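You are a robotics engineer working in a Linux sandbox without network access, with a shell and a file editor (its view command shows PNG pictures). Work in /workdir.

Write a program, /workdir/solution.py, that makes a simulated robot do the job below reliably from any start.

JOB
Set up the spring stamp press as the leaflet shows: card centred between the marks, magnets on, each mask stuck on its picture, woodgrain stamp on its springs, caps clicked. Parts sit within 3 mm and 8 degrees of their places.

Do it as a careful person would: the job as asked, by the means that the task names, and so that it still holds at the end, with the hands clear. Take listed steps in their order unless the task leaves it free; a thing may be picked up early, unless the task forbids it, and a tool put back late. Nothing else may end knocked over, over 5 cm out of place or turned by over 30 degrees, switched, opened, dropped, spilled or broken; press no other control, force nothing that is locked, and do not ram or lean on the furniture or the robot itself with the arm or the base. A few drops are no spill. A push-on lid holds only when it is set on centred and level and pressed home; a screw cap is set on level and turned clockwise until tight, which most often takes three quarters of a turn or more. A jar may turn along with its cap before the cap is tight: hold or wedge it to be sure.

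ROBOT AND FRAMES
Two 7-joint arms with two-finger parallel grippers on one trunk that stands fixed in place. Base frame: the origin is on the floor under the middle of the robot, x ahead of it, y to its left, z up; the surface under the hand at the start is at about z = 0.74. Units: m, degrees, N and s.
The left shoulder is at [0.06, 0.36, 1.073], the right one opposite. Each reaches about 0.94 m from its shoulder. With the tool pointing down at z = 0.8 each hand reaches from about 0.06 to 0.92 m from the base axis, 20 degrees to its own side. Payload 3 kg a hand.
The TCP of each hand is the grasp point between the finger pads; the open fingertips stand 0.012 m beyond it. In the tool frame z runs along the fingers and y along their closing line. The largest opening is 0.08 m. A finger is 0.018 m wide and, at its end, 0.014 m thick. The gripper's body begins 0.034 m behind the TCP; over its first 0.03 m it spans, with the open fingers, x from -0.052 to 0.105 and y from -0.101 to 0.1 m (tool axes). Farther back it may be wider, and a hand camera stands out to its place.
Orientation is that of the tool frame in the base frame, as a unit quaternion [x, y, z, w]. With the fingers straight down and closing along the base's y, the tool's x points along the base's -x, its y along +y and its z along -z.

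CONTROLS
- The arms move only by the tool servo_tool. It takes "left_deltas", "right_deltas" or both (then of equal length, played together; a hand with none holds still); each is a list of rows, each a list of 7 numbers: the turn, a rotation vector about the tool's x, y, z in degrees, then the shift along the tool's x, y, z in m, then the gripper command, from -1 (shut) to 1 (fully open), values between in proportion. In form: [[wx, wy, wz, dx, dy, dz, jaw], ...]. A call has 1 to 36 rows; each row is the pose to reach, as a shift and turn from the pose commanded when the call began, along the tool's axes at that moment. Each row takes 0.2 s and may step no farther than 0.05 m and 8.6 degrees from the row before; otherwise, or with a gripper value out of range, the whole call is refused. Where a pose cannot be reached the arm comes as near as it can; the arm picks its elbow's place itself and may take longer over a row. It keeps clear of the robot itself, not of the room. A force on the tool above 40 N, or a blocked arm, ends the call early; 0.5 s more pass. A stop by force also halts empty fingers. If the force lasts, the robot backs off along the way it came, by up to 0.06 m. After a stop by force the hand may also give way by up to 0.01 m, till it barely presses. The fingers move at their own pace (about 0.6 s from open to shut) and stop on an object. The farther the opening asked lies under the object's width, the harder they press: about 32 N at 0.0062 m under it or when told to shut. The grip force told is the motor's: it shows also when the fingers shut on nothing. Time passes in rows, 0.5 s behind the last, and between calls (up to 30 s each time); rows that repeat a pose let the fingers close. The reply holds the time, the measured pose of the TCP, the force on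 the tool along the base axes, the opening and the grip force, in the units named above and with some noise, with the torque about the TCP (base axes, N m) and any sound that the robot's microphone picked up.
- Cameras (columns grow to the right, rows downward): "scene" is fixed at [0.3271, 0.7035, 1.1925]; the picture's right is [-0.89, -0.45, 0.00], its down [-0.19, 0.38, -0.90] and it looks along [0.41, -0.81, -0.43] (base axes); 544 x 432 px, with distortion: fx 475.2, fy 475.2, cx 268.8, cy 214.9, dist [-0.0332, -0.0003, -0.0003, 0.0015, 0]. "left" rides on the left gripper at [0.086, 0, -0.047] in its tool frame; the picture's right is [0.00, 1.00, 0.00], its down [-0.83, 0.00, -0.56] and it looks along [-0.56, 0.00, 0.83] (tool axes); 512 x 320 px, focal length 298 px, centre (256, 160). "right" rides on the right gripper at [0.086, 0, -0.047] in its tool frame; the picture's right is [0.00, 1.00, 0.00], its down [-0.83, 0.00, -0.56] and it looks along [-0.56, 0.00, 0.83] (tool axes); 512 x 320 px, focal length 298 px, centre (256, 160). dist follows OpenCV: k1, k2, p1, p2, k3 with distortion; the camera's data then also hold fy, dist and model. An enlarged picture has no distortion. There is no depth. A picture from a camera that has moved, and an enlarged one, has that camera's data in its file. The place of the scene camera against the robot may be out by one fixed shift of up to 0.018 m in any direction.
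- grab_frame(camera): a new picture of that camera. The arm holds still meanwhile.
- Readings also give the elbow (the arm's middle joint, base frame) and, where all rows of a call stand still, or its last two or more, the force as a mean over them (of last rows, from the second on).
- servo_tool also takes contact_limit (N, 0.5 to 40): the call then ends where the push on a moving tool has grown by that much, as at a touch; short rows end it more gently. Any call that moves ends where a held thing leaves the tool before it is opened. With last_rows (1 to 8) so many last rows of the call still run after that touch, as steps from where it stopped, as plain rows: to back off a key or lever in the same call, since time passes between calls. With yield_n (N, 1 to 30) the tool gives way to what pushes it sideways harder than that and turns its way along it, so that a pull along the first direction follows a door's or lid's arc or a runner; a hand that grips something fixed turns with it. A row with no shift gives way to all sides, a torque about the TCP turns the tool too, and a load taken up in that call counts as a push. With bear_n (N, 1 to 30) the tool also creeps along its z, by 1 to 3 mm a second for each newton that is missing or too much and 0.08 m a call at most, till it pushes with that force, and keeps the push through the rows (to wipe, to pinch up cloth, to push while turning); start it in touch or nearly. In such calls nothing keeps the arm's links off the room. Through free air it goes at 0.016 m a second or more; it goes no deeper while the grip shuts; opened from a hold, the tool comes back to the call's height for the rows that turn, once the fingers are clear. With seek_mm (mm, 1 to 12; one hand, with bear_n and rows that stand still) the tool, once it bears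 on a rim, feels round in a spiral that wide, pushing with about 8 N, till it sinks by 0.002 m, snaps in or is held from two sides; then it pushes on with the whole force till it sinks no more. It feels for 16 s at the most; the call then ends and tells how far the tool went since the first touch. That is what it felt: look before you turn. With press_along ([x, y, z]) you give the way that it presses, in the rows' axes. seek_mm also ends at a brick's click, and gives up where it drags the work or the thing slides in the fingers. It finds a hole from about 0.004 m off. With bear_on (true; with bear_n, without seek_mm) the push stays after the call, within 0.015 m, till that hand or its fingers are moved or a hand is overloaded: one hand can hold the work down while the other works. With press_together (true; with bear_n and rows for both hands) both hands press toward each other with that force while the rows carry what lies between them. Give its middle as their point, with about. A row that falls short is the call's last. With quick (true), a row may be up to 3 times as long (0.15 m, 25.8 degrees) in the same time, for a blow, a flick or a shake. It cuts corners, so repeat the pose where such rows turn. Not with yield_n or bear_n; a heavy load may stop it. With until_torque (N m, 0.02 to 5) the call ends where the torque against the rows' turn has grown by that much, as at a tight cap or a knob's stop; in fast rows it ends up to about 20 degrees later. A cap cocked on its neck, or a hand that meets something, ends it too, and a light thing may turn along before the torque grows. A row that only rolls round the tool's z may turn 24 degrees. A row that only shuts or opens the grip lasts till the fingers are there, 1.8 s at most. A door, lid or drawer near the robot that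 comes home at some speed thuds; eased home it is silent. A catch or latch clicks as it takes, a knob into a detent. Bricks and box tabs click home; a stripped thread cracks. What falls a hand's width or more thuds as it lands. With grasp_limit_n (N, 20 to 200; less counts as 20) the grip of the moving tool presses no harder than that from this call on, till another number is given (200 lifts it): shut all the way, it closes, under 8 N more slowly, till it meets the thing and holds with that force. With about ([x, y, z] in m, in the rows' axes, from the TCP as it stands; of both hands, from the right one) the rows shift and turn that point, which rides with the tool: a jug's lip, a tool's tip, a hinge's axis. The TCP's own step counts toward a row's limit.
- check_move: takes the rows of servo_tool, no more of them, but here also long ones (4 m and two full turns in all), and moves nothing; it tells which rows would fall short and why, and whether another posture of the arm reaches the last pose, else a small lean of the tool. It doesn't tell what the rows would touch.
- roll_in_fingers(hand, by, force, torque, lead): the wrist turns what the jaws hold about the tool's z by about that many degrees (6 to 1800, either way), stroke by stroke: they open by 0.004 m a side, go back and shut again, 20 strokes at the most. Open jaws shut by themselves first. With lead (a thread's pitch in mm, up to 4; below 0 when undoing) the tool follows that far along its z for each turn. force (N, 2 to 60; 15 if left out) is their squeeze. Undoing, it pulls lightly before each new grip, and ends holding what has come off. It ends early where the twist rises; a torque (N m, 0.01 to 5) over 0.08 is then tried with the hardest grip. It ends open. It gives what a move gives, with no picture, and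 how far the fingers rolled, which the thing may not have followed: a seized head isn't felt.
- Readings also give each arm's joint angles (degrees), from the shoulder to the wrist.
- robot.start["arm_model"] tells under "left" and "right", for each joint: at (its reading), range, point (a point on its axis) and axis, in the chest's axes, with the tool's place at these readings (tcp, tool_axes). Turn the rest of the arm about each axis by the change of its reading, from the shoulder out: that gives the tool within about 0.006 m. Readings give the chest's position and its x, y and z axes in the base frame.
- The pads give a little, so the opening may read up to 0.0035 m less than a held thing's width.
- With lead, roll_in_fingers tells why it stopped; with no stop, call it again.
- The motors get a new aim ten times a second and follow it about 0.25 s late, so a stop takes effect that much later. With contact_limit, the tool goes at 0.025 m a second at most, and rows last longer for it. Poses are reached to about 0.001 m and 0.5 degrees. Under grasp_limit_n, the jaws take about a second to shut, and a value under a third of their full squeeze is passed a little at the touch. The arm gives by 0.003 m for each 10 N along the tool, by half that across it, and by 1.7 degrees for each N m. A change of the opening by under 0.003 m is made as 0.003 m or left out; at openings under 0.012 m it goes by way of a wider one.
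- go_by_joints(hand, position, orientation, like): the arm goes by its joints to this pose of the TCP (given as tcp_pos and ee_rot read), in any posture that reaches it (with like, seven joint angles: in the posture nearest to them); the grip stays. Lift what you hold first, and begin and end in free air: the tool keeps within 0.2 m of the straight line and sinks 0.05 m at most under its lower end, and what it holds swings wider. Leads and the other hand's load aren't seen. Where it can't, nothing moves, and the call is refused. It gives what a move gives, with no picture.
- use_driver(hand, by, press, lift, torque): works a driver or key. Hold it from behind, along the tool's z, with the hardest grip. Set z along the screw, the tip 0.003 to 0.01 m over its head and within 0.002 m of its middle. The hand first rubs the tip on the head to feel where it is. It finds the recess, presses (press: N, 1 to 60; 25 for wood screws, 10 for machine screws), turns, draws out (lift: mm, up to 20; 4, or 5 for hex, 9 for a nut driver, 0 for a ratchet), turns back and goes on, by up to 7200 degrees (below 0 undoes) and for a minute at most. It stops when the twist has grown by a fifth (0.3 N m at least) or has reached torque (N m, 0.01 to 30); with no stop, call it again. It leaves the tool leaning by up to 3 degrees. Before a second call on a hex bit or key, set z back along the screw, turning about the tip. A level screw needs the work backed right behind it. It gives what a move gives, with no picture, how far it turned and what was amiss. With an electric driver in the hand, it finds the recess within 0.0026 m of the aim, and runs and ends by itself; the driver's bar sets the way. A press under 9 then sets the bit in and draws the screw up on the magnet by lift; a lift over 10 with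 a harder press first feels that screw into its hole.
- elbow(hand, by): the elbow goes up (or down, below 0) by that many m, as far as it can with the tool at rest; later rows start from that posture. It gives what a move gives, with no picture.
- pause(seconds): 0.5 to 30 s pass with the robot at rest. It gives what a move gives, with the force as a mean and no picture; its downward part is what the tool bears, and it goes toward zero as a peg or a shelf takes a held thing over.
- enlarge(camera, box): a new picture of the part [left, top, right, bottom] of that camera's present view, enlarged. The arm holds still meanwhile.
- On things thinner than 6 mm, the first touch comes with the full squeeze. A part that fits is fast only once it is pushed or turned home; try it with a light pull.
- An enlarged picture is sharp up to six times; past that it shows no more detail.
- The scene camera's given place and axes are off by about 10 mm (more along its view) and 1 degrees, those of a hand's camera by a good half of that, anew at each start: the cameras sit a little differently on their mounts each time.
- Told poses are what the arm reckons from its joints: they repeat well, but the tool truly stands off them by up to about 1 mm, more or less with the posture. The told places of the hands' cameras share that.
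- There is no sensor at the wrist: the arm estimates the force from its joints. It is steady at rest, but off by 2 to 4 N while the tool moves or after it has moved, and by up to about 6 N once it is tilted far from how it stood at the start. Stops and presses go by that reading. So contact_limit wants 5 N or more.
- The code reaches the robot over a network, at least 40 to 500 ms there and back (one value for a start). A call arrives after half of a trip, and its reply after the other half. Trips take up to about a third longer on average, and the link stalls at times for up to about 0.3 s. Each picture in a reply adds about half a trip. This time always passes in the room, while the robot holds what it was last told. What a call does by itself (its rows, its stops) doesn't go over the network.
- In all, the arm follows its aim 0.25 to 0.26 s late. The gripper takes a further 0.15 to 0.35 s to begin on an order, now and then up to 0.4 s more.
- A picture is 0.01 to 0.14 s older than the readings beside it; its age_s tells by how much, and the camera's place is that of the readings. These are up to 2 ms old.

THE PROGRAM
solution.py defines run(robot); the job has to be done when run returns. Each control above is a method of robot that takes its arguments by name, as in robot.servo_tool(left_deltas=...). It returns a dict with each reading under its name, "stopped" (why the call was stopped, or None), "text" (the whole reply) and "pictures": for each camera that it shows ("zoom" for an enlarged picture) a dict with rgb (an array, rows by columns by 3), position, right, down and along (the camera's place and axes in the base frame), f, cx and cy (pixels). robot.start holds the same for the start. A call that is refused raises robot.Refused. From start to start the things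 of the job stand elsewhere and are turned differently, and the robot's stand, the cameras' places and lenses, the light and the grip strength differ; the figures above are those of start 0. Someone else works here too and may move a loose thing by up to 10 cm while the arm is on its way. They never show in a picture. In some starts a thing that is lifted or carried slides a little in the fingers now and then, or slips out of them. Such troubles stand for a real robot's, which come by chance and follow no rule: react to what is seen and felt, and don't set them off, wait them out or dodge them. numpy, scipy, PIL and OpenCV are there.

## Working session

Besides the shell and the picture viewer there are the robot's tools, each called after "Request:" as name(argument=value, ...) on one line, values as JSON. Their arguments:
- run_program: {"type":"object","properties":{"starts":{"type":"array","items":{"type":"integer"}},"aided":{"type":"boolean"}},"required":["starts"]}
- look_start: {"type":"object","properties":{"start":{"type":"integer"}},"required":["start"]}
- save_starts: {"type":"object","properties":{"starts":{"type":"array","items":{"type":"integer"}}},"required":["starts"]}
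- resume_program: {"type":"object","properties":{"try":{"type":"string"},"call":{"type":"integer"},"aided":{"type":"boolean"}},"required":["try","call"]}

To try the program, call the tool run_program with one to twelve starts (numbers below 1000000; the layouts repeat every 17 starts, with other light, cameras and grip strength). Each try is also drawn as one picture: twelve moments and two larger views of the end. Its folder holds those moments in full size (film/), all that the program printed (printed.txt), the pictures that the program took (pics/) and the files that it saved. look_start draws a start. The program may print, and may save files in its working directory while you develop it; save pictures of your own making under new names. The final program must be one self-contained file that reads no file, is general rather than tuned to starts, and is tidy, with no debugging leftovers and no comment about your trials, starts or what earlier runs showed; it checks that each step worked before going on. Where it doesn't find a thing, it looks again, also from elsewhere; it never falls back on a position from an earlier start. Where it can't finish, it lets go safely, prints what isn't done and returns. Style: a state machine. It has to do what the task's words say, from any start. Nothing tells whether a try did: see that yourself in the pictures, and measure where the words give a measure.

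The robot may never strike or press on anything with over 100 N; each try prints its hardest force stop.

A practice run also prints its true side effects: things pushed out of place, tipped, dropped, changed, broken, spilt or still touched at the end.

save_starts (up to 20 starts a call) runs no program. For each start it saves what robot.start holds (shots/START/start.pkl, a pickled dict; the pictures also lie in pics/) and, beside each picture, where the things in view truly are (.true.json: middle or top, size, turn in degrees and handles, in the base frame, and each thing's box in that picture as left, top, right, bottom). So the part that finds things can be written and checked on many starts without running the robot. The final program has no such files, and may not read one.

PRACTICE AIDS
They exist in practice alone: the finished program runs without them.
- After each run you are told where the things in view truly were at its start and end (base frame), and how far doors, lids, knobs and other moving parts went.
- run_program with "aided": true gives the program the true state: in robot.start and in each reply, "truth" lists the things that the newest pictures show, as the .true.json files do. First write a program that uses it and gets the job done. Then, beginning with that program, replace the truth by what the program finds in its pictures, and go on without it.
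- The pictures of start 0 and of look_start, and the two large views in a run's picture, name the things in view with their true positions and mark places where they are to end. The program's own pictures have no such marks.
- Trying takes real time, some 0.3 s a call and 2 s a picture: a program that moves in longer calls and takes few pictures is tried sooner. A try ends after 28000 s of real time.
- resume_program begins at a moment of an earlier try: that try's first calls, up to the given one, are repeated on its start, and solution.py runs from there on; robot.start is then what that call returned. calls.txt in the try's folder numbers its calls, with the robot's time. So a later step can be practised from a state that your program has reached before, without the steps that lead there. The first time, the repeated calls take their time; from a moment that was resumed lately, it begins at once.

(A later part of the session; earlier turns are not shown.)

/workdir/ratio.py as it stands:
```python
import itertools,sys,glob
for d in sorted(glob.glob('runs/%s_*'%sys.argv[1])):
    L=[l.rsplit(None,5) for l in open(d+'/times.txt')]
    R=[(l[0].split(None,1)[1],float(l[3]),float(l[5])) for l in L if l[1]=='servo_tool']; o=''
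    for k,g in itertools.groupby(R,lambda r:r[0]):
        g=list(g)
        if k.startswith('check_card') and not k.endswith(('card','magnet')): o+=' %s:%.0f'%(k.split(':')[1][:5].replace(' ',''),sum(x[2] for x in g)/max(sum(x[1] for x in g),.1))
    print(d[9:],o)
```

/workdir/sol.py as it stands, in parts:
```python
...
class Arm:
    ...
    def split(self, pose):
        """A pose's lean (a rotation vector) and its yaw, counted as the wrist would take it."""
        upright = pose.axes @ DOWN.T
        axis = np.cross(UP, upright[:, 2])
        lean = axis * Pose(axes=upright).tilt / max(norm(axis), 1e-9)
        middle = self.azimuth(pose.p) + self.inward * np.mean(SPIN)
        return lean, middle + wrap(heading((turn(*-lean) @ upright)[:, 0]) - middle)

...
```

Request:
run_program(starts=[0,2,3,5,7,9,11,12,13,14,15,16], aided=true)

```text
start 0: the program ran to its end; ended at 657 s after 447 calls; force stops 0; side effects: sp mask nut is still touched; picture: runs/045_start0/film.png
truly, at the start (base frame, m): spring stamp press middle [0.661, 0.039, 0.773], turned -93.0 degrees; stamped card panel middle [0.648, 0.239, 0.764], turned -120.0 degrees; blue maple mask middle [0.852, 0.18, 0.755], turned -123.0 degrees; blue birch mask middle [0.841, 0.291, 0.756], turned -57.0 degrees; blue beech mask middle [0.842, 0.243, 0.756], turned -72.0 degrees; blue large acorn mask middle [0.786, 0.263, 0.756], turned -97.0 degrees; blue small acorn mask middle [0.793, 0.204, 0.756], turned -72.0 degrees; woodgrain stamp bar middle [0.739, -0.128, 0.776], turned -84.0 degrees; coil spring middle [0.726, -0.242, 0.764], turned -68.0 degrees; red knob magnet middle [0.624, -0.283, 0.758], turned -68.0 degrees; coil spring middle [0.746, -0.293, 0.764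], turned -68.0 degrees; red knob magnet middle [0.644, -0.333, 0.758], turned -68.0 degrees; yellow post cap middle [0.675, -0.262, 0.757], turned -68.0 degrees; yellow post cap middle [0.695, -0.313, 0.757], turned -68.0 degrees; acorn cut-out middle [0.705, 0.392, 0.769], turned -90.0 degrees; green beech leaf cut-out middle [0.775, 0.392, 0.787], turned -90.0 degrees
truly, at the end (base frame, m): spring stamp press middle [0.661, 0.039, 0.773], turned -93.0 degrees; stamped card panel middle [0.661, 0.038, 0.756], turned -93.0 degrees; blue maple mask middle [0.702, 0.019, 0.765], turned -93.0 degrees; blue birch mask middle [0.665, 0.066, 0.765], turned -93.0 degrees; blue beech mask middle [0.644, 0.01, 0.765], turned -93.0 degrees; blue large acorn mask middle [0.785, 0.263, 0.756], turned -97.0 degrees; blue small acorn mask middle [0.421, 0.36, 1.018], turned 0.0 degrees; woodgrain stamp bar middle [0.739, -0.128, 0.776], turned -84.0 degrees; coil spring middle [0.726, -0.242, 0.764], turned -68.0 degrees; red knob magnet middle [0.719, 0.077, 0.767], turned 19.0 degrees; red knob magnet middle [0.604, -0.001, 0.767], turned -71.0 degrees; yellow post cap middle [0.675, -0.262, 0.757], turned -68.0 degrees; yellow post cap middle [0.695, -0.313, 0.757], turned -68.0 degrees; acorn cut-out middle [0.635, 0.468, 0.769], turned -90.0 degrees; card rest middle [0.654, 0.236, 0.752], turned -119.0 degrees; acorn cut-out middle [0.705, 0.392, 0.769], turned -90.0 degrees
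small acorn mask: it is nowhere to be seen
small acorn mask: it is nowhere to be seen
small acorn mask: it is nowhere to be seen
Not done: small acorn mask, large acorn mask, far spring, near spring, stamp bar, far cap, near cap

start 2: the program ran to its end; ended at 810 s after 418 calls; force stops 0; side effects: none; picture: runs/045_start2/film.png
truly, at the start (base frame, m): spring stamp press middle [0.705, -0.005, 0.773], turned -92.0 degrees; stamped card panel middle [0.591, 0.162, 0.764], turned -98.0 degrees; blue maple mask middle [0.826, 0.15, 0.756], turned -106.0 degrees; blue birch mask middle [0.823, 0.246, 0.756], turned -61.0 degrees; blue beech mask middle [0.821, 0.198, 0.756], turned -76.0 degrees; blue large acorn mask middle [0.767, 0.222, 0.756], turned -101.0 degrees; blue small acorn mask middle [0.769, 0.162, 0.756], turned -76.0 degrees; woodgrain stamp bar middle [0.548, -0.281, 0.759], turned 4.0 degrees; coil spring middle [0.817, -0.294, 0.764], turned -82.0 degrees; red knob magnet middle [0.708, -0.31, 0.758], turned -82.0 degrees; coil spring middle [0.837, -0.35, 0.764], turned 156.0 degrees; red knob magnet middle [0.716, -0.364, 0.758], turned -82.0 degrees; yellow post cap middle [0.744, -0.304, 0.757], turned -159.0 degrees; yellow post cap middle [0.771, -0.355, 0.757], turned -82.0 degrees; peg board middle [0.767, -0.329, 0.75], turned -82.0 degrees; stamp rest middle [0.71, -0.18, 0.75], turned -90.0 degrees
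truly, at the end (base frame, m): spring stamp press middle [0.705, -0.006, 0.773], turned -92.0 degrees; stamped card panel middle [0.705, -0.007, 0.756], turned -91.0 degrees; blue maple mask middle [0.745, -0.026, 0.765], turned -92.0 degrees; blue birch mask middle [0.71, 0.022, 0.765], turned -91.0 degrees; blue beech mask middle [0.692, -0.035, 0.765], turned -92.0 degrees; blue large acorn mask middle [0.665, 0.0, 0.765], turned -92.0 degrees; blue small acorn mask middle [0.653, 0.033, 0.765], turned -92.0 degrees; woodgrain stamp bar middle [0.704, -0.006, 0.8], turned 88.0 degrees; coil spring middle [0.605, -0.002, 0.768], turned -53.0 degrees; red knob magnet middle [0.65, -0.048, 0.767], turned -83.0 degrees; coil spring middle [0.804, -0.008, 0.768], turned 169.0 degrees; red knob magnet middle [0.761, 0.034, 0.767], turned -83.0 degrees; yellow post cap middle [0.605, -0.002, 0.802], turned -86.0 degrees; yellow post cap middle [0.805, -0.009, 0.802], turned -24.0 degrees; acorn cut-out middle [0.635, 0.418, 0.769], turned -90.0 degrees; card rest middle [0.6, 0.161, 0.752], turned -99.0 degrees

start 3: the program ran to its end; ended at 724 s after 341 calls; force stops 0; side effects: none; picture: runs/045_start3/film.png
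truly, at the start (base frame, m): spring stamp press middle [0.66, 0.022, 0.773], turned -96.0 degrees; stamped card panel middle [0.583, 0.214, 0.764], turned -67.0 degrees; blue maple mask middle [0.823, 0.18, 0.756], turned -115.0 degrees; blue birch mask middle [0.834, 0.275, 0.756], turned -70.0 degrees; blue beech mask middle [0.824, 0.228, 0.756], turned -85.0 degrees; blue large acorn mask middle [0.774, 0.26, 0.756], turned -110.0 degrees; blue small acorn mask middle [0.768, 0.2, 0.756], turned -85.0 degrees; woodgrain stamp bar middle [0.697, -0.134, 0.776], turned -91.0 degrees; coil spring middle [0.793, -0.284, 0.764], turned -95.0 degrees; red knob magnet middle [0.719, -0.221, 0.758], turned -123.0 degrees; coil spring middle [0.782, -0.327, 0.764], turned -123.0 degrees; red knob magnet middle [0.69, -0.267, 0.758], turned -123.0 degrees; yellow post cap middle [0.765, -0.252, 0.757], turned -123.0 degrees; yellow post cap middle [0.717, -0.295, 0.757], turned -122.0 degrees; stamp rest middle [0.697, -0.134, 0.75], turned -91.0 degrees; peg board middle [0.751, -0.274, 0.75], turned -123.0 degrees
truly, at the end (base frame, m): spring stamp press middle [0.66, 0.022, 0.773], turned -96.0 degrees; stamped card panel middle [0.661, 0.022, 0.756], turned -96.0 degrees; blue maple mask middle [0.7, 0.0, 0.765], turned -96.0 degrees; blue birch mask middle [0.667, 0.05, 0.765], turned -95.0 degrees; blue beech mask middle [0.645, -0.006, 0.765], turned -95.0 degrees; blue large acorn mask middle [0.622, 0.03, 0.765], turned -95.0 degrees; blue small acorn mask middle [0.613, 0.064, 0.765], turned -96.0 degrees; woodgrain stamp bar middle [0.697, -0.134, 0.776], turned -91.0 degrees; coil spring middle [0.793, -0.284, 0.764], turned -95.0 degrees; red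 knob magnet middle [0.601, -0.014, 0.767], turned -99.0 degrees; coil spring middle [0.782, -0.327, 0.764], turned -123.0 degrees; red knob magnet middle [0.719, 0.059, 0.767], turned -9.0 degrees; yellow post cap middle [0.765, -0.252, 0.757], turned -123.0 degrees; yellow post cap middle [0.717, -0.295, 0.757], turned -122.0 degrees; peg board middle [0.751, -0.274, 0.75], turned -123.0 degrees; stamp rest middle [0.697, -0.134, 0.75], turned -91.0 degrees
far spring: the right arm was stopped: stopped in row 10 (right hand): the arm was blocked (forearm on something outside); the commanded pose is now the measured one
far spring: the right arm was stopped: stopped in row 2 (right hand): the arm was blocked; the commanded pose is now the measured one
far spring: no grip on it is within reach and clear of its surroundings
far spring: the right arm was stopped: stopped in row 13 (right hand): the arm was blocked (forearm on something outside); the commanded pose is now the measured one
Not done: far spring, near spring, stamp bar, far cap, near cap

start 5: the program ran to its end; ended at 528 s after 323 calls; force stops 0; side effects: none; picture: runs/045_start5/film.png
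truly, at the start (base frame, m): spring stamp press middle [0.666, 0.047, 0.773], turned -88.0 degrees; stamped card panel middle [0.62, 0.276, 0.764], turned -84.0 degrees; blue maple mask middle [0.804, 0.21, 0.756], turned -100.0 degrees; blue birch mask middle [0.792, 0.305, 0.756], turned -55.0 degrees; blue beech mask middle [0.794, 0.257, 0.756], turned -70.0 degrees; blue large acorn mask middle [0.738, 0.276, 0.756], turned -95.0 degrees; blue small acorn mask middle [0.746, 0.216, 0.756], turned -70.0 degrees; woodgrain stamp bar middle [0.692, -0.121, 0.776], turned -82.0 degrees; coil spring middle [0.728, -0.284, 0.764], turned -121.0 degrees; red knob magnet middle [0.634, -0.227, 0.758], turned -121.0 degrees; coil spring middle [0.7, -0.331, 0.764], turned -121.0 degrees; red knob magnet middle [0.606, -0.274, 0.758], turned -121.0 degrees; yellow post cap middle [0.681, -0.256, 0.757], turned -121.0 degrees; yellow post cap middle [0.648, -0.317, 0.757], turned -19.0 degrees; acorn cut-out middle [0.655, 0.392, 0.769], turned -90.0 degrees; acorn cut-out middle [0.585, 0.468, 0.769], turned -90.0 degrees
truly, at the end (base frame, m): spring stamp press middle [0.666, 0.047, 0.773], turned -88.0 degrees; stamped card panel middle [0.668, 0.045, 0.756], turned -88.0 degrees; blue maple mask middle [0.708, 0.028, 0.765], turned -89.0 degrees; blue birch mask middle [0.672, 0.071, 0.765], turned -88.0 degrees; blue beech mask middle [0.655, 0.015, 0.765], turned -89.0 degrees; blue large acorn mask middle [0.628, 0.049, 0.765], turned -88.0 degrees; blue small acorn mask middle [0.613, 0.082, 0.765], turned -89.0 degrees; woodgrain stamp bar middle [0.692, -0.121, 0.776], turned -82.0 degrees; coil spring middle [0.728, -0.284, 0.764], turned -121.0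 degrees; red knob magnet middle [0.613, 0.004, 0.767], turned -134.0 degrees; coil spring middle [0.7, -0.331, 0.764], turned -121.0 degrees; red knob magnet middle [0.721, 0.091, 0.767], turned -119.0 degrees; yellow post cap middle [0.681, -0.256, 0.757], turned -121.0 degrees; yellow post cap middle [0.648, -0.317, 0.757], turned -19.0 degrees; stamp rest middle [0.692, -0.121, 0.75], turned -82.0 degrees; card rest middle [0.629, 0.277, 0.752], turned -85.0 degrees

start 7: the program ran to its end; ended at 829 s after 430 calls; force stops 0; side effects: none; picture: runs/045_start7/film.png
truly, at the start (base frame, m): spring stamp press middle [0.662, 0.02, 0.773], turned -93.0 degrees; stamped card panel middle [0.535, 0.229, 0.764], turned -69.0 degrees; blue maple mask middle [0.776, 0.177, 0.756], turned -128.0 degrees; blue birch mask middle [0.809, 0.268, 0.756], turned -83.0 degrees; blue beech mask middle [0.789, 0.224, 0.756], turned -98.0 degrees; blue large acorn mask middle [0.748, 0.266, 0.756], turned -123.0 degrees; blue small acorn mask middle [0.728, 0.21, 0.756], turned -98.0 degrees; woodgrain stamp bar middle [0.688, -0.141, 0.776], turned -93.0 degrees; coil spring middle [0.681, -0.237, 0.764], turned -78.0 degrees; red knob magnet middle [0.573, -0.26, 0.758], turned -78.0 degrees; coil spring middle [0.692, -0.29, 0.764], turned -78.0 degrees; red knob magnet middle [0.585, -0.313, 0.758], turned -78.0 degrees; yellow post cap middle [0.627, -0.248, 0.757], turned -78.0 degrees; yellow post cap middle [0.628, -0.32, 0.757], turned 13.0 degrees; green beech leaf cut-out middle [0.725, 0.392, 0.787], turned -90.0 degrees; acorn cut-out middle [0.655, 0.392, 0.769], turned -90.0 degrees
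truly, at the end (base frame, m): spring stamp press middle [0.662, 0.02, 0.773], turned -93.0 degrees; stamped card panel middle [0.662, 0.021, 0.756], turned -92.0 degrees; blue maple mask middle [0.703, 0.002, 0.765], turned -93.0 degrees; blue birch mask middle [0.667, 0.049, 0.765], turned -92.0 degrees; blue beech mask middle [0.647, -0.008, 0.765], turned -93.0 degrees; blue large acorn mask middle [0.621, 0.028, 0.765], turned -92.0 degrees; blue small acorn mask middle [0.611, 0.061, 0.765], turned -89.0 degrees; woodgrain stamp bar middle [0.661, 0.02, 0.8], turned -93.0 degrees; coil spring middle [0.761, 0.016, 0.768], turned -110.0 degrees; red knob magnet middle [0.606, -0.02, 0.767], turned -95.0 degrees; coil spring middle [0.562, 0.025, 0.768], turned -50.0 degrees; red knob magnet middle [0.718, 0.06, 0.767], turned -5.0 degrees; yellow post cap middle [0.562, 0.025, 0.802], turned -21.0 degrees; yellow post cap middle [0.762, 0.015, 0.802], turned 71.0 degrees; card rest middle [0.541, 0.232, 0.752], turned -69.0 degrees; acorn cut-out middle [0.585, 0.468, 0.769], turned -90.0 degrees

start 9: the program ran to its end; ended at 683 s after 418 calls; force stops 0; side effects: none; picture: runs/045_start9/film.png
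truly, at the start (base frame, m): spring stamp press middle [0.716, -0.116, 0.773], turned -89.0 degrees; blue maple mask middle [0.83, 0.058, 0.756], turned -114.0 degrees; blue birch mask middle [0.846, 0.166, 0.755], turned 11.0 degrees; blue beech mask middle [0.831, 0.106, 0.756], turned -84.0 degrees; blue large acorn mask middle [0.781, 0.138, 0.756], turned -109.0 degrees; blue small acorn mask middle [0.775, 0.078, 0.756], turned -84.0 degrees; woodgrain stamp bar middle [0.841, -0.337, 0.76], turned -19.0 degrees; coil spring middle [0.712, -0.4, 0.764], turned -102.0 degrees; red knob magnet middle [0.605, -0.363, 0.758], turned 27.0 degrees; coil spring middle [0.7, -0.453, 0.764], turned -102.0 degrees; red knob magnet middle [0.593, -0.43, 0.758], turned -102.0 degrees; yellow post cap middle [0.644, -0.371, 0.757], turned -95.0 degrees; yellow post cap middle [0.647, -0.442, 0.757], turned -102.0 degrees; red maple leaf cut-out middle [0.615, 0.715, 0.784], turned -90.0 degrees; peg board middle [0.652, -0.415, 0.75], turned -102.0 degrees; stamp rest middle [0.71, -0.28, 0.75], turned -90.0 degrees
truly, at the end (base frame, m): spring stamp press middle [0.677, -0.116, 0.773], turned -89.0 degrees; stamped card panel middle [0.678, -0.116, 0.756], turned -89.0 degrees; blue maple mask middle [0.717, -0.133, 0.765], turned -89.0 degrees; blue birch mask middle [0.683, -0.087, 0.765], turned -88.0 degrees; blue beech mask middle [0.664, -0.145, 0.765], turned -89.0 degrees; blue large acorn mask middle [0.638, -0.111, 0.765], turned -89.0 degrees; blue small acorn mask middle [0.624, -0.08, 0.765], turned -89.0 degrees; woodgrain stamp bar middle [0.841, -0.337, 0.76], turned -19.0 degrees; coil spring middle [0.712, -0.4, 0.764], turned -102.0 degrees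; red knob magnet middle [0.624, -0.16, 0.767], turned 28.0 degrees; coil spring middle [0.7, -0.453, 0.764], turned -102.0 degrees; red knob magnet middle [0.732, -0.074, 0.767], turned -11.0 degrees; yellow post cap middle [0.644, -0.371, 0.757], turned -95.0 degrees; yellow post cap middle [0.647, -0.442, 0.757], turned -102.0 degrees; stamp rest middle [0.71, -0.28, 0.75], turned -90.0 degrees; card rest middle [0.6, 0.108, 0.752], turned -82.0 degrees
maple mask: no grip on it is within reach and clear of its surroundings

start 11: the program ran to its end; ended at 509 s after 306 calls; force stops 0; side effects: none; picture: runs/045_start11/film.png
truly, at the start (base frame, m): spring stamp press middle [0.685, -0.055, 0.773], turned -89.0 degrees; stamped card panel middle [0.562, 0.102, 0.764], turned -90.0 degrees; blue maple mask middle [0.824, 0.091, 0.756], turned -107.0 degrees; blue birch mask middle [0.823, 0.187, 0.756], turned -62.0 degrees; blue beech mask middle [0.819, 0.139, 0.756], turned -77.0 degrees; blue large acorn mask middle [0.766, 0.164, 0.756], turned -102.0 degrees; blue small acorn mask middle [0.767, 0.104, 0.756], turned -77.0 degrees; woodgrain stamp bar middle [0.707, -0.207, 0.776], turned -94.0 degrees; coil spring middle [0.804, -0.338, 0.764], turned -102.0 degrees; red knob magnet middle [0.697, -0.315, 0.758], turned -102.0 degrees; coil spring middle [0.814, -0.377, 0.764], turned -58.0 degrees; red knob magnet middle [0.67, -0.36, 0.758], turned 105.0 degrees; yellow post cap middle [0.759, -0.312, 0.757], turned -5.0 degrees; yellow post cap middle [0.765, -0.377, 0.757], turned 138.0 degrees; acorn cut-out middle [0.705, 0.292, 0.769], turned -90.0 degrees; acorn cut-out middle [0.635, 0.368, 0.769], turned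 -90.0 degrees
truly, at the end (base frame, m): spring stamp press middle [0.685, -0.055, 0.773], turned -89.0 degrees; stamped card panel middle [0.687, -0.053, 0.756], turned -88.0 degrees; blue maple mask middle [0.729, -0.07, 0.765], turned -88.0 degrees; blue birch mask middle [0.691, -0.023, 0.765], turned -88.0 degrees; blue beech mask middle [0.675, -0.083, 0.765], turned -90.0 degrees; blue large acorn mask middle [0.647, -0.05, 0.765], turned -88.0 degrees; blue small acorn mask middle [0.633, -0.018, 0.765], turned -88.0 degrees; woodgrain stamp bar middle [0.707, -0.207, 0.776], turned -94.0 degrees; coil spring middle [0.804, -0.338, 0.764], turned -102.0 degrees; red knob magnet middle [0.632, -0.097, 0.767], turned -131.0 degrees; coil spring middle [0.814, -0.377, 0.764], turned -58.0 degrees; red knob magnet middle [0.74, -0.011, 0.767], turned -163.0 degrees; yellow post cap middle [0.759, -0.312, 0.757], turned -5.0 degrees; yellow post cap middle [0.765, -0.377, 0.757], turned 138.0 degrees; card rest middle [0.571, 0.102, 0.752], turned -89.0 degrees; stamp rest middle [0.707, -0.207, 0.75], turned -94.0 degrees

start 12: the program ran to its end; ended at 981 s after 538 calls; force stops 1, the hardest at 40 N; side effects: none; picture: runs/045_start12/film.png
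truly, at the start (base frame, m): spring stamp press middle [0.661, 0.013, 0.773], turned -90.0 degrees; stamped card panel middle [0.54, 0.236, 0.764], turned -104.0 degrees; blue maple mask middle [0.768, 0.208, 0.756], turned -114.0 degrees; blue birch mask middle [0.779, 0.303, 0.756], turned -69.0 degrees; blue beech mask middle [0.769, 0.256, 0.756], turned -84.0 degrees; blue large acorn mask middle [0.719, 0.287, 0.756], turned -109.0 degrees; blue small acorn mask middle [0.713, 0.227, 0.756], turned -84.0 degrees; woodgrain stamp bar middle [0.555, -0.136, 0.776], turned -86.0 degrees; coil spring middle [0.588, -0.231, 0.764], turned -75.0 degrees; red knob magnet middle [0.481, -0.259, 0.758], turned -75.0 degrees; coil spring middle [0.602, -0.283, 0.764], turned -75.0 degrees; red knob magnet middle [0.495, -0.311, 0.758], turned -75.0 degrees; yellow post cap middle [0.546, -0.227, 0.757], turned 58.0 degrees; yellow post cap middle [0.549, -0.297, 0.757], turned -75.0 degrees; acorn cut-out middle [0.655, 0.392, 0.769], turned -90.0 degrees; stamp rest middle [0.555, -0.136, 0.75], turned -86.0 degrees
truly, at the end (base frame, m): spring stamp press middle [0.657, 0.013, 0.773], turned -90.0 degrees; stamped card panel middle [0.658, 0.014, 0.756], turned -90.0 degrees; blue maple mask middle [0.698, -0.003, 0.765], turned -90.0 degrees; blue birch mask middle [0.662, 0.042, 0.765], turned -90.0 degrees; blue beech mask middle [0.644, -0.015, 0.765], turned -91.0 degrees; blue large acorn mask middle [0.618, 0.019, 0.765], turned -90.0 degrees; blue small acorn mask middle [0.605, 0.052, 0.765], turned -90.0 degrees; woodgrain stamp bar middle [0.657, 0.013, 0.8], turned -89.0 degrees; coil spring middle [0.757, 0.014, 0.768], turned -17.0 degrees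; red knob magnet middle [0.602, -0.028, 0.767], turned -84.0 degrees; coil spring middle [0.557, 0.012, 0.768], turned -59.0 degrees; red knob magnet middle [0.713, 0.057, 0.767], turned 9.0 degrees; yellow post cap middle [0.757, 0.014, 0.802], turned 103.0 degrees; yellow post cap middle [0.557, 0.012, 0.802], turned 1.0 degrees; peg board middle [0.542, -0.271, 0.75], turned -75.0 degrees; card rest middle [0.537, 0.237, 0.752], turned -104.0 degrees
far cap: the far cap is no longer where it was

start 13: the program ran to its end; ended at 638 s after 312 calls; force stops 0; side effects: none; picture: runs/045_start13/film.png
truly, at the start (base frame, m): spring stamp press middle [0.757, 0.022, 0.773], turned -83.0 degrees; stamped card panel middle [0.609, 0.216, 0.764], turned -100.0 degrees; blue maple mask middle [0.858, 0.189, 0.756], turned -101.0 degrees; blue birch mask middle [0.847, 0.285, 0.756], turned -56.0 degrees; blue beech mask middle [0.848, 0.236, 0.756], turned -71.0 degrees; blue large acorn mask middle [0.792, 0.256, 0.756], turned -96.0 degrees; blue small acorn mask middle [0.804, 0.206, 0.755], turned -154.0 degrees; woodgrain stamp bar middle [0.742, -0.147, 0.776], turned -91.0 degrees; coil spring middle [0.765, -0.25, 0.764], turned -100.0 degrees; red knob magnet middle [0.657, -0.231, 0.758], turned -100.0 degrees; coil spring middle [0.774, -0.292, 0.764], turned -160.0 degrees; red knob magnet middle [0.641, -0.269, 0.758], turned -76.0 degrees; yellow post cap middle [0.704, -0.228, 0.757], turned -2.0 degrees; yellow post cap middle [0.702, -0.294, 0.757], turned -100.0 degrees; peg board middle [0.707, -0.267, 0.75], turned -100.0 degrees; stamp rest middle [0.742, -0.147, 0.75], turned -91.0 degrees
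truly, at the end (base frame, m): spring stamp press middle [0.72, 0.018, 0.773], turned -83.0 degrees; stamped card panel middle [0.721, 0.018, 0.756], turned -83.0 degrees; blue maple mask middle [0.765, 0.006, 0.765], turned -83.0 degrees; blue birch mask middle [0.722, 0.048, 0.765], turned -81.0 degrees; blue beech mask middle [0.709, -0.012, 0.765], turned -82.0 degrees; blue large acorn mask middle [0.792, 0.257, 0.756], turned -96.0 degrees; blue small acorn mask middle [0.804, 0.207, 0.755], turned -154.0 degrees; woodgrain stamp bar middle [0.742, -0.147, 0.776], turned -91.0 degrees; coil spring middle [0.765, -0.25, 0.764], turned -100.0 degrees; red knob magnet middle [0.77, 0.067, 0.767], turned -78.0 degrees; coil spring middle [0.774, -0.292, 0.764], turned -160.0 degrees; red knob magnet middle [0.671, -0.03, 0.767], turned -84.0 degrees; yellow post cap middle [0.704, -0.228, 0.757], turned -2.0 degrees; yellow post cap middle [0.702, -0.294, 0.757], turned -100.0 degrees; stamp rest middle [0.742, -0.147, 0.75], turned -91.0 degrees; black mask tile middle [0.829, 0.231, 0.743], turned -81.0 degrees

start 14: the program ran to its end; ended at 546 s after 329 calls; force stops 0; side effects: sp mask acorn is still touched; picture: runs/045_start14/film.png
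truly, at the start (base frame, m): spring stamp press middle [0.636, -0.022, 0.773], turned -88.0 degrees; stamped card panel middle [0.507, 0.164, 0.764], turned -75.0 degrees; blue maple mask middle [0.795, 0.139, 0.756], turned -118.0 degrees; blue birch mask middle [0.808, 0.253, 0.755], turned -47.0 degrees; blue beech mask middle [0.8, 0.187, 0.756], turned -88.0 degrees; blue large acorn mask middle [0.753, 0.222, 0.756], turned -113.0 degrees; blue small acorn mask middle [0.742, 0.163, 0.756], turned -88.0 degrees; woodgrain stamp bar middle [0.737, -0.351, 0.76], turned -1.0 degrees; coil spring middle [0.671, -0.312, 0.764], turned -81.0 degrees; red knob magnet middle [0.563, -0.329, 0.758], turned -81.0 degrees; coil spring middle [0.68, -0.365, 0.764], turned -81.0 degrees; red knob magnet middle [0.571, -0.382, 0.758], turned -81.0 degrees; yellow post cap middle [0.617, -0.32, 0.757], turned -81.0 degrees; yellow post cap middle [0.625, -0.374, 0.757], turned -81.0 degrees; stamp rest middle [0.617, -0.221, 0.75], turned -81.0 degrees; peg board middle [0.621, -0.347, 0.75], turned -81.0 degrees
truly, at the end (base frame, m): spring stamp press middle [0.636, -0.022, 0.773], turned -88.0 degrees; stamped card panel middle [0.638, -0.024, 0.756], turned -88.0 degrees; blue maple mask middle [0.678, -0.039, 0.765], turned -87.0 degrees; blue birch mask middle [0.639, 0.006, 0.765], turned -87.0 degrees; blue beech mask middle [0.625, -0.053, 0.765], turned -88.0 degrees; blue large acorn mask middle [0.595, -0.021, 0.765], turned -88.0 degrees; blue small acorn mask middle [0.584, 0.012, 0.765], turned -87.0 degrees; woodgrain stamp bar middle [0.737, -0.351, 0.76], turned -1.0 degrees; coil spring middle [0.671, -0.312, 0.764], turned -81.0 degrees;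 red knob magnet middle [0.582, -0.065, 0.767], turned -79.0 degrees; coil spring middle [0.68, -0.365, 0.764], turned -81.0 degrees; red knob magnet middle [0.689, 0.022, 0.767], turned -4.0 degrees; yellow post cap middle [0.617, -0.32, 0.757], turned -81.0 degrees; yellow post cap middle [0.625, -0.374, 0.757], turned -81.0 degrees; stamp rest middle [0.617, -0.221, 0.75], turned -81.0 degrees; card rest middle [0.514, 0.166, 0.752], turned -75.0 degrees

start 15: the program ran to its end; ended at 891 s after 532 calls; force stops 0; side effects: none; picture: runs/045_start15/film.png
truly, at the start (base frame, m): spring stamp press middle [0.661, 0.035, 0.773], turned -85.0 degrees; stamped card panel middle [0.552, 0.235, 0.764], turned -90.0 degrees; blue maple mask middle [0.783, 0.191, 0.756], turned -112.0 degrees; blue birch mask middle [0.789, 0.287, 0.756], turned -67.0 degrees; blue beech mask middle [0.782, 0.239, 0.756], turned -82.0 degrees; blue large acorn mask middle [0.713, 0.255, 0.755], turned -41.0 degrees; blue small acorn mask middle [0.717, 0.195, 0.755], turned -170.0 degrees; woodgrain stamp bar middle [0.662, -0.149, 0.776], turned -92.0 degrees; coil spring middle [0.686, -0.243, 0.764], turned -95.0 degrees; red knob magnet middle [0.576, -0.234, 0.758], turned -95.0 degrees; coil spring middle [0.682, -0.296, 0.764], turned -95.0 degrees; red knob magnet middle [0.593, -0.281, 0.758], turned 34.0 degrees; yellow post cap middle [0.618, -0.238, 0.757], turned -82.0 degrees; yellow post cap middle [0.627, -0.292, 0.757], turned -95.0 degrees; peg board middle [0.629, -0.265, 0.75], turned -95.0 degrees; stamp rest middle [0.662, -0.149, 0.75], turned -92.0 degrees
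truly, at the end (base frame, m): spring stamp press middle [0.593, 0.0, 0.773], turned -86.0 degrees; stamped card panel middle [0.594, -0.001, 0.756], turned -85.0 degrees; blue maple mask middle [0.637, -0.016, 0.765], turned -86.0 degrees; blue birch mask middle [0.597, 0.027, 0.765], turned -85.0 degrees; blue beech mask middle [0.583, -0.031, 0.765], turned -86.0 degrees; blue large acorn mask middle [0.555, 0.002, 0.765], turned -85.0 degrees; blue small acorn mask middle [0.538, 0.033, 0.765], turned -86.0 degrees; woodgrain stamp bar middle [0.594, 0.0, 0.8], turned -86.0 degrees; coil spring middle [0.494, -0.006, 0.768], turned -61.0 degrees; red knob magnet middle [0.542, -0.046, 0.767], turned -106.0 degrees; coil spring middle [0.693, 0.007, 0.768], turned -76.0 degrees; red knob magnet middle [0.645, 0.046, 0.767], turned 129.0 degrees; yellow post cap middle [0.693, 0.006, 0.802], turned -48.0 degrees; yellow post cap middle [0.494, -0.007, 0.802], turned -16.0 degrees; card rest middle [0.56, 0.235, 0.752], turned -90.0 degrees; acorn cut-out middle [0.655, 0.392, 0.769], turned -90.0 degrees
card: the press is no longer where it was
far spring: the right arm was stopped: stopped in row 7 (right hand): the arm was blocked (forearm on something outside); the commanded pose is now the measured one
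far spring: the right arm was stopped: stopped in row 4 (right hand): the arm was blocked; the commanded pose is now the measured one

start 16: the program ran to its end; ended at 500 s after 284 calls; force stops 0; side effects: sp mask nut is still touched; picture: runs/045_start16/film.png
truly, at the start (base frame, m): spring stamp press middle [0.661, 0.043, 0.773], turned -92.0 degrees; stamped card panel middle [0.57, 0.265, 0.764], turned -82.0 degrees; blue maple mask middle [0.769, 0.192, 0.756], turned -114.0 degrees; blue birch mask middle [0.78, 0.288, 0.756], turned -69.0 degrees; blue beech mask middle [0.77, 0.24, 0.756], turned -84.0 degrees; blue large acorn mask middle [0.72, 0.272, 0.756], turned -109.0 degrees; blue small acorn mask middle [0.715, 0.212, 0.756], turned -84.0 degrees; woodgrain stamp bar middle [0.622, -0.128, 0.776], turned -89.0 degrees; coil spring middle [0.738, -0.255, 0.764], turned -77.0 degrees; red knob magnet middle [0.612, -0.28, 0.758], turned -66.0 degrees; coil spring middle [0.732, -0.313, 0.764], turned -150.0 degrees; red knob magnet middle [0.629, -0.347, 0.758], turned -178.0 degrees; yellow post cap middle [0.669, -0.266, 0.757], turned 173.0 degrees; yellow post cap middle [0.697, -0.32, 0.757], turned -77.0 degrees; peg board middle [0.691, -0.294, 0.75], turned -77.0 degrees; stamp rest middle [0.622, -0.128, 0.75], turned -89.0 degrees
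truly, at the end (base frame, m): spring stamp press middle [0.661, 0.043, 0.773], turned -92.0 degrees; stamped card panel middle [0.663, 0.042, 0.756], turned -91.0 degrees; blue maple mask middle [0.705, 0.023, 0.765], turned -91.0 degrees; blue birch mask middle [0.669, 0.07, 0.765], turned -92.0 degrees; blue beech mask middle [0.649, 0.014, 0.765], turned -92.0 degrees; blue large acorn mask middle [0.717, 0.281, 0.756], turned -116.0 degrees; blue small acorn mask middle [0.611, 0.081, 0.765], turned -93.0 degrees; woodgrain stamp bar middle [0.622, -0.128, 0.776], turned -89.0 degrees; coil spring middle [0.738, -0.255, 0.764], turned -77.0 degrees; coil spring middle [0.732, -0.313, 0.764], turned -150.0 degrees; red knob magnet middle [0.606, 0.003, 0.767], turned -179.0 degrees; yellow post cap middle [0.669, -0.266, 0.757], turned 173.0 degrees; yellow post cap middle [0.697, -0.32, 0.757], turned -77.0 degrees; card rest middle [0.578, 0.267, 0.752], turned -83.0 degrees; black mask tile middle [0.743, 0.243, 0.743], turned -101.0 degrees; stamp rest middle [0.622, -0.128, 0.75], turned -89.0 degrees
```

```bash
cd /workdir; python3 ratio.py 045 | cut -c1-150; ./S 045 | grep -v GUARD | cut -c1-150 | sed 's/END real \([0-9]*\) \[.*\]/END \1/; s/END real \([0-9]*\) \[.*/END \1 .../'
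```

```text
start0  beech:1 birch:1 maple:1 small:2 small:1 small:1
start11  beech:1 birch:1 maple:1 small:1 small:62
start12  beech:1 birch:1 maple:1 small:1 large:1 fars:1 near:1 stamp:1 farc:1 farc:1 near:1
start13  beech:1 birch:1 birch:1
start14  beech:1 birch:1 birch:1 maple:1 small:1 small:47
start15  beech:1 birch:1 maple:1 small:1 large:1 large:1 fars:1 fars:1 fars:1 near:1 stamp:1 farc:1 near:1
start16  beech:1 beech:1 birch:1 maple:1
start2  beech:1 birch:1 maple:1 small:1 small:1 large:1 fars:1 near:1 stamp:1 farc:1 near:1
start3  beech:1 birch:1 maple:1 small:1 large:1 fars:1 fars:1
start5  beech:1 birch:1 maple:1 small:1 small:38 small:36
start7  beech:1 birch:1 maple:1 small:1 small:1 large:1 fars:1 near:1 stamp:1 farc:1 near:1
start9  beech:1 birch:1 birch:1 birch:1 maple:1 maple:1 small:1 small:30
== runs/045_start0
 524 #340 !! find:small acorn mask ('it is nowhere to be seen')
 590 #399 !! find:small acorn mask ('it is nowhere to be seen')
 652 #445 !! find:small acorn mask ('it is nowhere to be seen')
 657 #447 END 1833 card 1.0/-0 1.5/-0 1
== runs/045_start11
 509 #306 END 3394 card 2.8/1 1.1/-2 1.3/0 2.0/0 1.2/0 0.6/
== runs/045_start12
 736 #398 AUDIT ['far magnet']
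 784 #427   check (2.4 1.0 0.0 | -0.0) err(-0.9 -0.8 -2.0) -> pick
 797 #432     STOP row 1 (right hand): the force on the tool passed its limit at 40 N
 882 #485 !! pick:far cap ('the far cap is no longer where it was')
 981 #538 END 2314 card 1.4/0 0.0/-1 1.0/0 0.0/0 0.0/0 0.0/0 mag 1.0 1.0
== runs/045_start13
 463 #223   check (1.4 -1.4 0.0 | 1.2) err(-1.1 2.2 -0.3 y0.4) -> pick
 638 #312 END 3345 card 1
== runs/045_start14
 330 #192   check (3.5 1.4 0.0 | 0.4) err(0.1 0.4 0.9 y0.5) -> pick
 546 #329 END 3365 card 2.8/0 0.5/0 2.2/1 0.8/1 0.3/1 2.9/0
== runs/045_start15
  48 #24 !! calibrate:card ('the press is no longer where it was')
 650 #377     STOP row 7 (right hand): the arm was blocked (forearm on something outside)
 676 #394     STOP row 4 (right hand): the arm was blocked
 890 #532 END 2420 card 1.4/1 0.4/-1 2.0/0 2.3/-1 0.8/-1 2.0/0 mag 1.9 0.4
== runs/045_start16
 289 #159   check (1.5 -1.5 0.0 | -0.6) err(-0.1 -0.6 0.4 y0.2) -> pick
 500 #284 END 3316 card 2.2/1 0.9/-1 1.
== runs/045_start2
 810 #418 END 1339 card 1.0/1 1.7/-1 0.5/0 1.3/-1 1.1/-1 1.3/-1 mag 0.7 0.3
== runs/045_start3
 661 #308     STOP row 10 (right hand): the arm was blocked (forearm on something outside)
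 664 #310     STOP row 2 (right hand): the arm was blocked
 682 #323 !! stand_up:far spring ('no grip on it is within reach and clear of its surroundings')
 721 #339     STOP row 13 (right hand): the arm was blocked (forearm on something outside)
 724 #341     STOP row 3 (right hand): the arm was blocked
 724 #341 END 1676 card 1.0/0 1.1/1 1.1/1 1.4/0 1.5/0 1.2/1 mag 0.9 1.5
== runs/045_start5
 528 #323 END 3300 card 2.8/0 0.5/-1 3.3/0 1.5/-1 1.1/-1 0.
== runs/045_start7
 829 #430 END 1711 card 1.0/1 0.5/-1 0.8/0 1.7/-1 0.7/3 1.3/0 mag 1.0 1.1
== runs/045_start9
 409 #250   check (-1.6 2.7 0.0 | 0.4) err(-0.7 -1.1 0.3 y0.3) -> pick
 453 #277   check (2.8 0.4 0.0 | 1.3) err(-1.1 -0.7 0.3 y1.1) -> pick
 500 #307 !! pick:maple mask ('no grip on it is within reach and clear of its surroundings')
 683 #418 END 3377 card 1.0/-0 0.6/-0 1.5/1 1.5/-0 1.1/-0 0
```

```bash
cd /workdir && python3 - <<'EOF'
import glob,collections,numpy as np
S=collections.defaultdict(list); R=[]
for f in sorted(glob.glob('runs/045_*/taps.txt')):
    for l in open(f):
        p=l.split()
        if p[0]=='#': S[p[1],p[2]].append(float(p[3])<5)
        else: R.append((f[14:16].strip('/'),p[0],p[1],*map(float,p[2:])))
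for k,v in S.items(): print(k,sum(v),len(v))
# start name kind tilt lx ly d rate dz c0 last c
def tab(key,rows):
    T=collections.defaultdict(list)
    for r in rows: T[key(r)].append(r[-1]<5)
    print('  '.join('%s %d/%d'%(k,sum(v),len(v)) for k,v in sorted(T.items())))
slow=[r for r in R if r[-2]>5]
tab(lambda r:(r[1],r[2]),slow)
for n in ('small','large'):
    Q=[r for r in slow if r[1]==n]; print(n)
    tab(lambda r:(r[2][:2],r[6]),Q); tab(lambda r:r[7],Q); tab(lambda r:(r[2][:2],r[3]),Q); tab(lambda r:r[0],Q); tab(lambda r:(r[4],r[5]),[r for r in Q if r[2]!='sheet'])
tab(lambda r:(r[1],r[2]),[r for r in R if r[-2]<5])
EOF
```

```text
('beech', 'std') 13 13
('birch', 'std') 15 16
('maple', 'std') 11 12
('small', 'released') 2 11
('large', 'released') 1 8
('birch', 'along') 1/1  ('large', 'across') 2/3  ('large', 'along') 0/1  ('large', 'sheet') 2/6  ('maple', 'along') 0/10  ('small', 'across') 3/13  ('small', 'along') 4/9  ('small', 'sheet') 6/22
small
('ac', 0.8) 1/2  ('ac', 1.3) 1/5  ('ac', 1.9) 0/1  ('ac', 2.6) 1/5  ('al', 0.8) 1/2  ('al', 1.3) 0/1  ('al', 1.9) 2/3  ('al', 2.6) 1/3  ('sh', 0.8) 1/7  ('sh', 1.3) 3/8  ('sh', 1.9) 2/4  ('sh', 2.6) 0/3
0.4 7/20  4.0 6/24
('ac', 0.0) 3/13  ('al', 0.0) 4/9  ('sh', 0.0) 6/22
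0 1/5  11 2/6  12 1/2  14 2/8  15 2/5  16 0/5  3 1/1  5 2/5  7 1/2  9 1/5
(-1.5, -1.5) 0/1  (-1.5, 0.0) 1/2  (-1.5, 1.5) 2/3  (0.0, -1.5) 0/3  (0.0, 0.0) 0/4  (0.0, 1.5) 0/1  (1.5, -1.5) 1/2  (1.5, 0.0) 0/1  (1.5, 1.5) 3/5
large
('ac', 0.8) 1/1  ('ac', 1.9) 0/1  ('ac', 2.6) 1/1  ('al', 1.9) 0/1  ('sh', 0.8) 0/2  ('sh', 1.3) 1/1  ('sh', 1.9) 1/3
0.4 3/5  4.0 1/5
('ac', 0.0) 2/3  ('al', 0.0) 0/1  ('sh', 25.0) 2/6
12 1/4  15 1/2  3 1/2  5 0/1  7 1/1
(1.5, -1.5) 1/2  (1.5, 1.5) 1/2
('small', 'across') 4/5  ('small', 'along') 1/4  ('small', 'sheet') 9/10
```

```bash
cd /workdir && python3 - <<'EOF'
import re,glob,collections,numpy as np
D=collections.defaultdict(list); first=[]
for f in sorted(glob.glob('runs/04[45]_*/log.txt')):
    last=None; name=None
    for l in open(f):
        m=re.search(r'find:(\S+ \S+)',l)
        if m: name=m.group(1)
        m=re.search(r'card \((\S+) (\S+) \S+ \| (\S+) ',l)
        if m:
            c=np.array(list(map(float,m.groups())))
            if last is not None: D[name.split(' (')[0][:11],f[5:8]].append(c-last)
            if name.startswith('card') and '-> begin' in l: first.append(c)
            last=None if '-> centre' in l else c
for k,v in D.items():
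    if len(v)>2 and any(w in k[0] for w in ('mask','mag','acor')): print(k,len(v),np.median(v,0).round(2),np.std(v,0).round(2))
print(np.mean(first,0).round(2),np.std(first,0).round(2))
EOF
for s in 3 15; do grep -A1 -B1 "^$(grep -m1 'forearm' runs/045_start$s/log.txt | sed 's/.*#\([0-9]*\).*/\1/') " runs/045_start$s/joints.txt | sed 's/|.*|/|/' ; done; grep -B3 -A3 "STOP" runs/045_start12/log.txt | cut -c1-170; grep -B4 -m1 "STOP" runs/045_start3/log.txt | cut -c1-150;grep -B4 -m1 "STOP" runs/045_start15/log.txt | cut -c1-150
```

```text
('far magnet', '044') 7 [0. 0. 0.] [0.05 0.05 0.06]
('near magnet', '044') 7 [ 0.  -0.1  0. ] [0.05 0.07 0.03]
('beech mask', '044') 11 [0.  0.1 0.1] [0.16 0.15 0.07]
('birch mask', '044') 6 [ 0.2   0.2  -0.05] [0.18 0.14 0.05]
('maple mask', '044') 5 [ 0.3  0.3 -0.1] [0.15 0.18 0.04]
('small acorn', '044') 5 [0.2 0.1 0. ] [0.14 0.12 0.07]
('large acorn', '044') 5 [0.1 0.  0.1] [0.12 0.04 0.1 ]
('far magnet', '045') 14 [0.  0.1 0. ] [0.28 0.31 0.25]
('near magnet', '045') 12 [0. 0. 0.] [0.04 0.04 0.  ]
('beech mask', '045') 13 [0.2 0.1 0.1] [0.11 0.11 0.05]
('birch mask', '045') 16 [0.1 0.1 0. ] [0.19 0.13 0.05]
('maple mask', '045') 12 [0.2  0.35 0.  ] [0.14 0.2  0.04]
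('small acorn', '045') 12 [0.4  0.55 0.  ] [0.34 0.35 0.09]
('large acorn', '045') 5 [0.1 0.1 0.1] [0.24 0.16 0.05]
[-0.18  0.38  0.31] [0.67 0.3  0.27]
305 find:far spring | [0.3639, -0.361, 1.192] [-5.6, 54.7, 20.2, 57.2, -15.8, 85.6, 5.9]
308 pick:far spring | [0.3461, -0.4229, 1.2179] [-19.3, 50.3, 25.5, 89.0, -23.7, 38.5, -14.8]
309 recover:far spring | [0.3461, -0.4229, 1.2179] [-19.3, 50.2, 25.5, 89.2, -23.7, 38.4, -14.8]
374 find:far spring | [0.3169, -0.4039, 1.2702] [-21.6, 41.1, 40.5, 90.9, -25.3, 73.9, 14.7]
377 pick:far spring | [0.3111, -0.4219, 1.2731] [-26.0, 40.5, 40.8, 103.9, -29.8, 50.3, -1.5]
378 recover:far spring | [0.3111, -0.4219, 1.2731] [-26.0, 40.5, 40.8, 103.9, -29.8, 50.3, -1.5]
 765 #415   card (0.5 2.4 1.0 | -0.7 t0.0) press (657.5 13.2 754.0 | -89.1 t0.0) -> centre
 772 #419     feel short 6.9  [-0.1, -1.8, 1.3]
 784 #427   check (2.4 1.0 0.0 | -0.0 t0.0) err(-0.9 -0.8 -2.0 y0.0 t0/0) card (-0.8 1.1 1.0 | -0.3 t0.0) press (657.5 13.2 754.0 | -89.1 t0.0) -> pick
 797 #432     STOP stopped in row 1 (right hand): the force on the tool passed its limit at 40 N (the readings are from after the stop); the commanded pose is now the mea
 798 #433   pick (714.4 54.3 754.8 | -89.4 t0.0) err(0.4 -0.7 -30.2 y0.0 t0/1) op 0.0122 hand yaw 105 tilt 5 
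 800 #435   held (0.4 -0.1 -2.3 | 0.2 t0.2) err(0.0 -1.1 -2.8 y0.0 t0/1) op 0.0122 conf (1.2 -0.6 0.0 | -0.3 t0.0) 0.86
 804 #437     feel short 0.4  [0.1, -1.5, -1.2]
 603 #281   held (-0.3 0.0 -0.3 | -0.3 t0.2) err(-0.4 -0.2 -0.8 y-0.3 t0/0) op 0.0003 conf (-1.1 -0.5 0.0 | 0.1 t0.0) 0.96
 611 #284     feel short 3.2  [-1.1, 0.5, -2.4]
 642 #301   check (0.3 0.0 0.0 | -0.2 t0.0) err(0.1 0.0 0.1 y-0.9 t0/0) card (0.0 1.2 1.0 | -0.0 t0.0) press (660.2 21.6 755.5 | -95.7 t0.0) -> begin
 655 #307 find:far spring (784.9 -327.5 739.2 | 0.0 t0.0) err(2.9 -0.5 -8.8 y0.0 t0/0)
 661 #308     STOP stopped in row 10 (right hand): the arm was blocked (forearm on something outside); the commanded pose is now the measured one
 606 #351   card (1.6 1.6 1.0 | 0.6 t0.0) press (593.2 -0.4 755.8 | -86.3 t0.0) -> centre
 613 #355     feel short 6.0  [0.4, -0.1, 2.5]
 625 #363   check (-0.7 0.7 0.0 | -0.8 t0.0) err(-0.3 -0.8 0.4 y-1.1 t0/0) card (0.8 1.1 1.0 | 1.0 t0.0) press (593.2 -0.5 755.8 | -86.3 t0.0) -> begi
 644 #376 find:far spring (688.3 -241.0 740.6 | 0.0 t0.0) err(2.3 2.0 -7.4 y0.0 t0/0)
 650 #377     STOP stopped in row 7 (right hand): the arm was blocked (forearm on something outside); the commanded pose is now the measured one
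```

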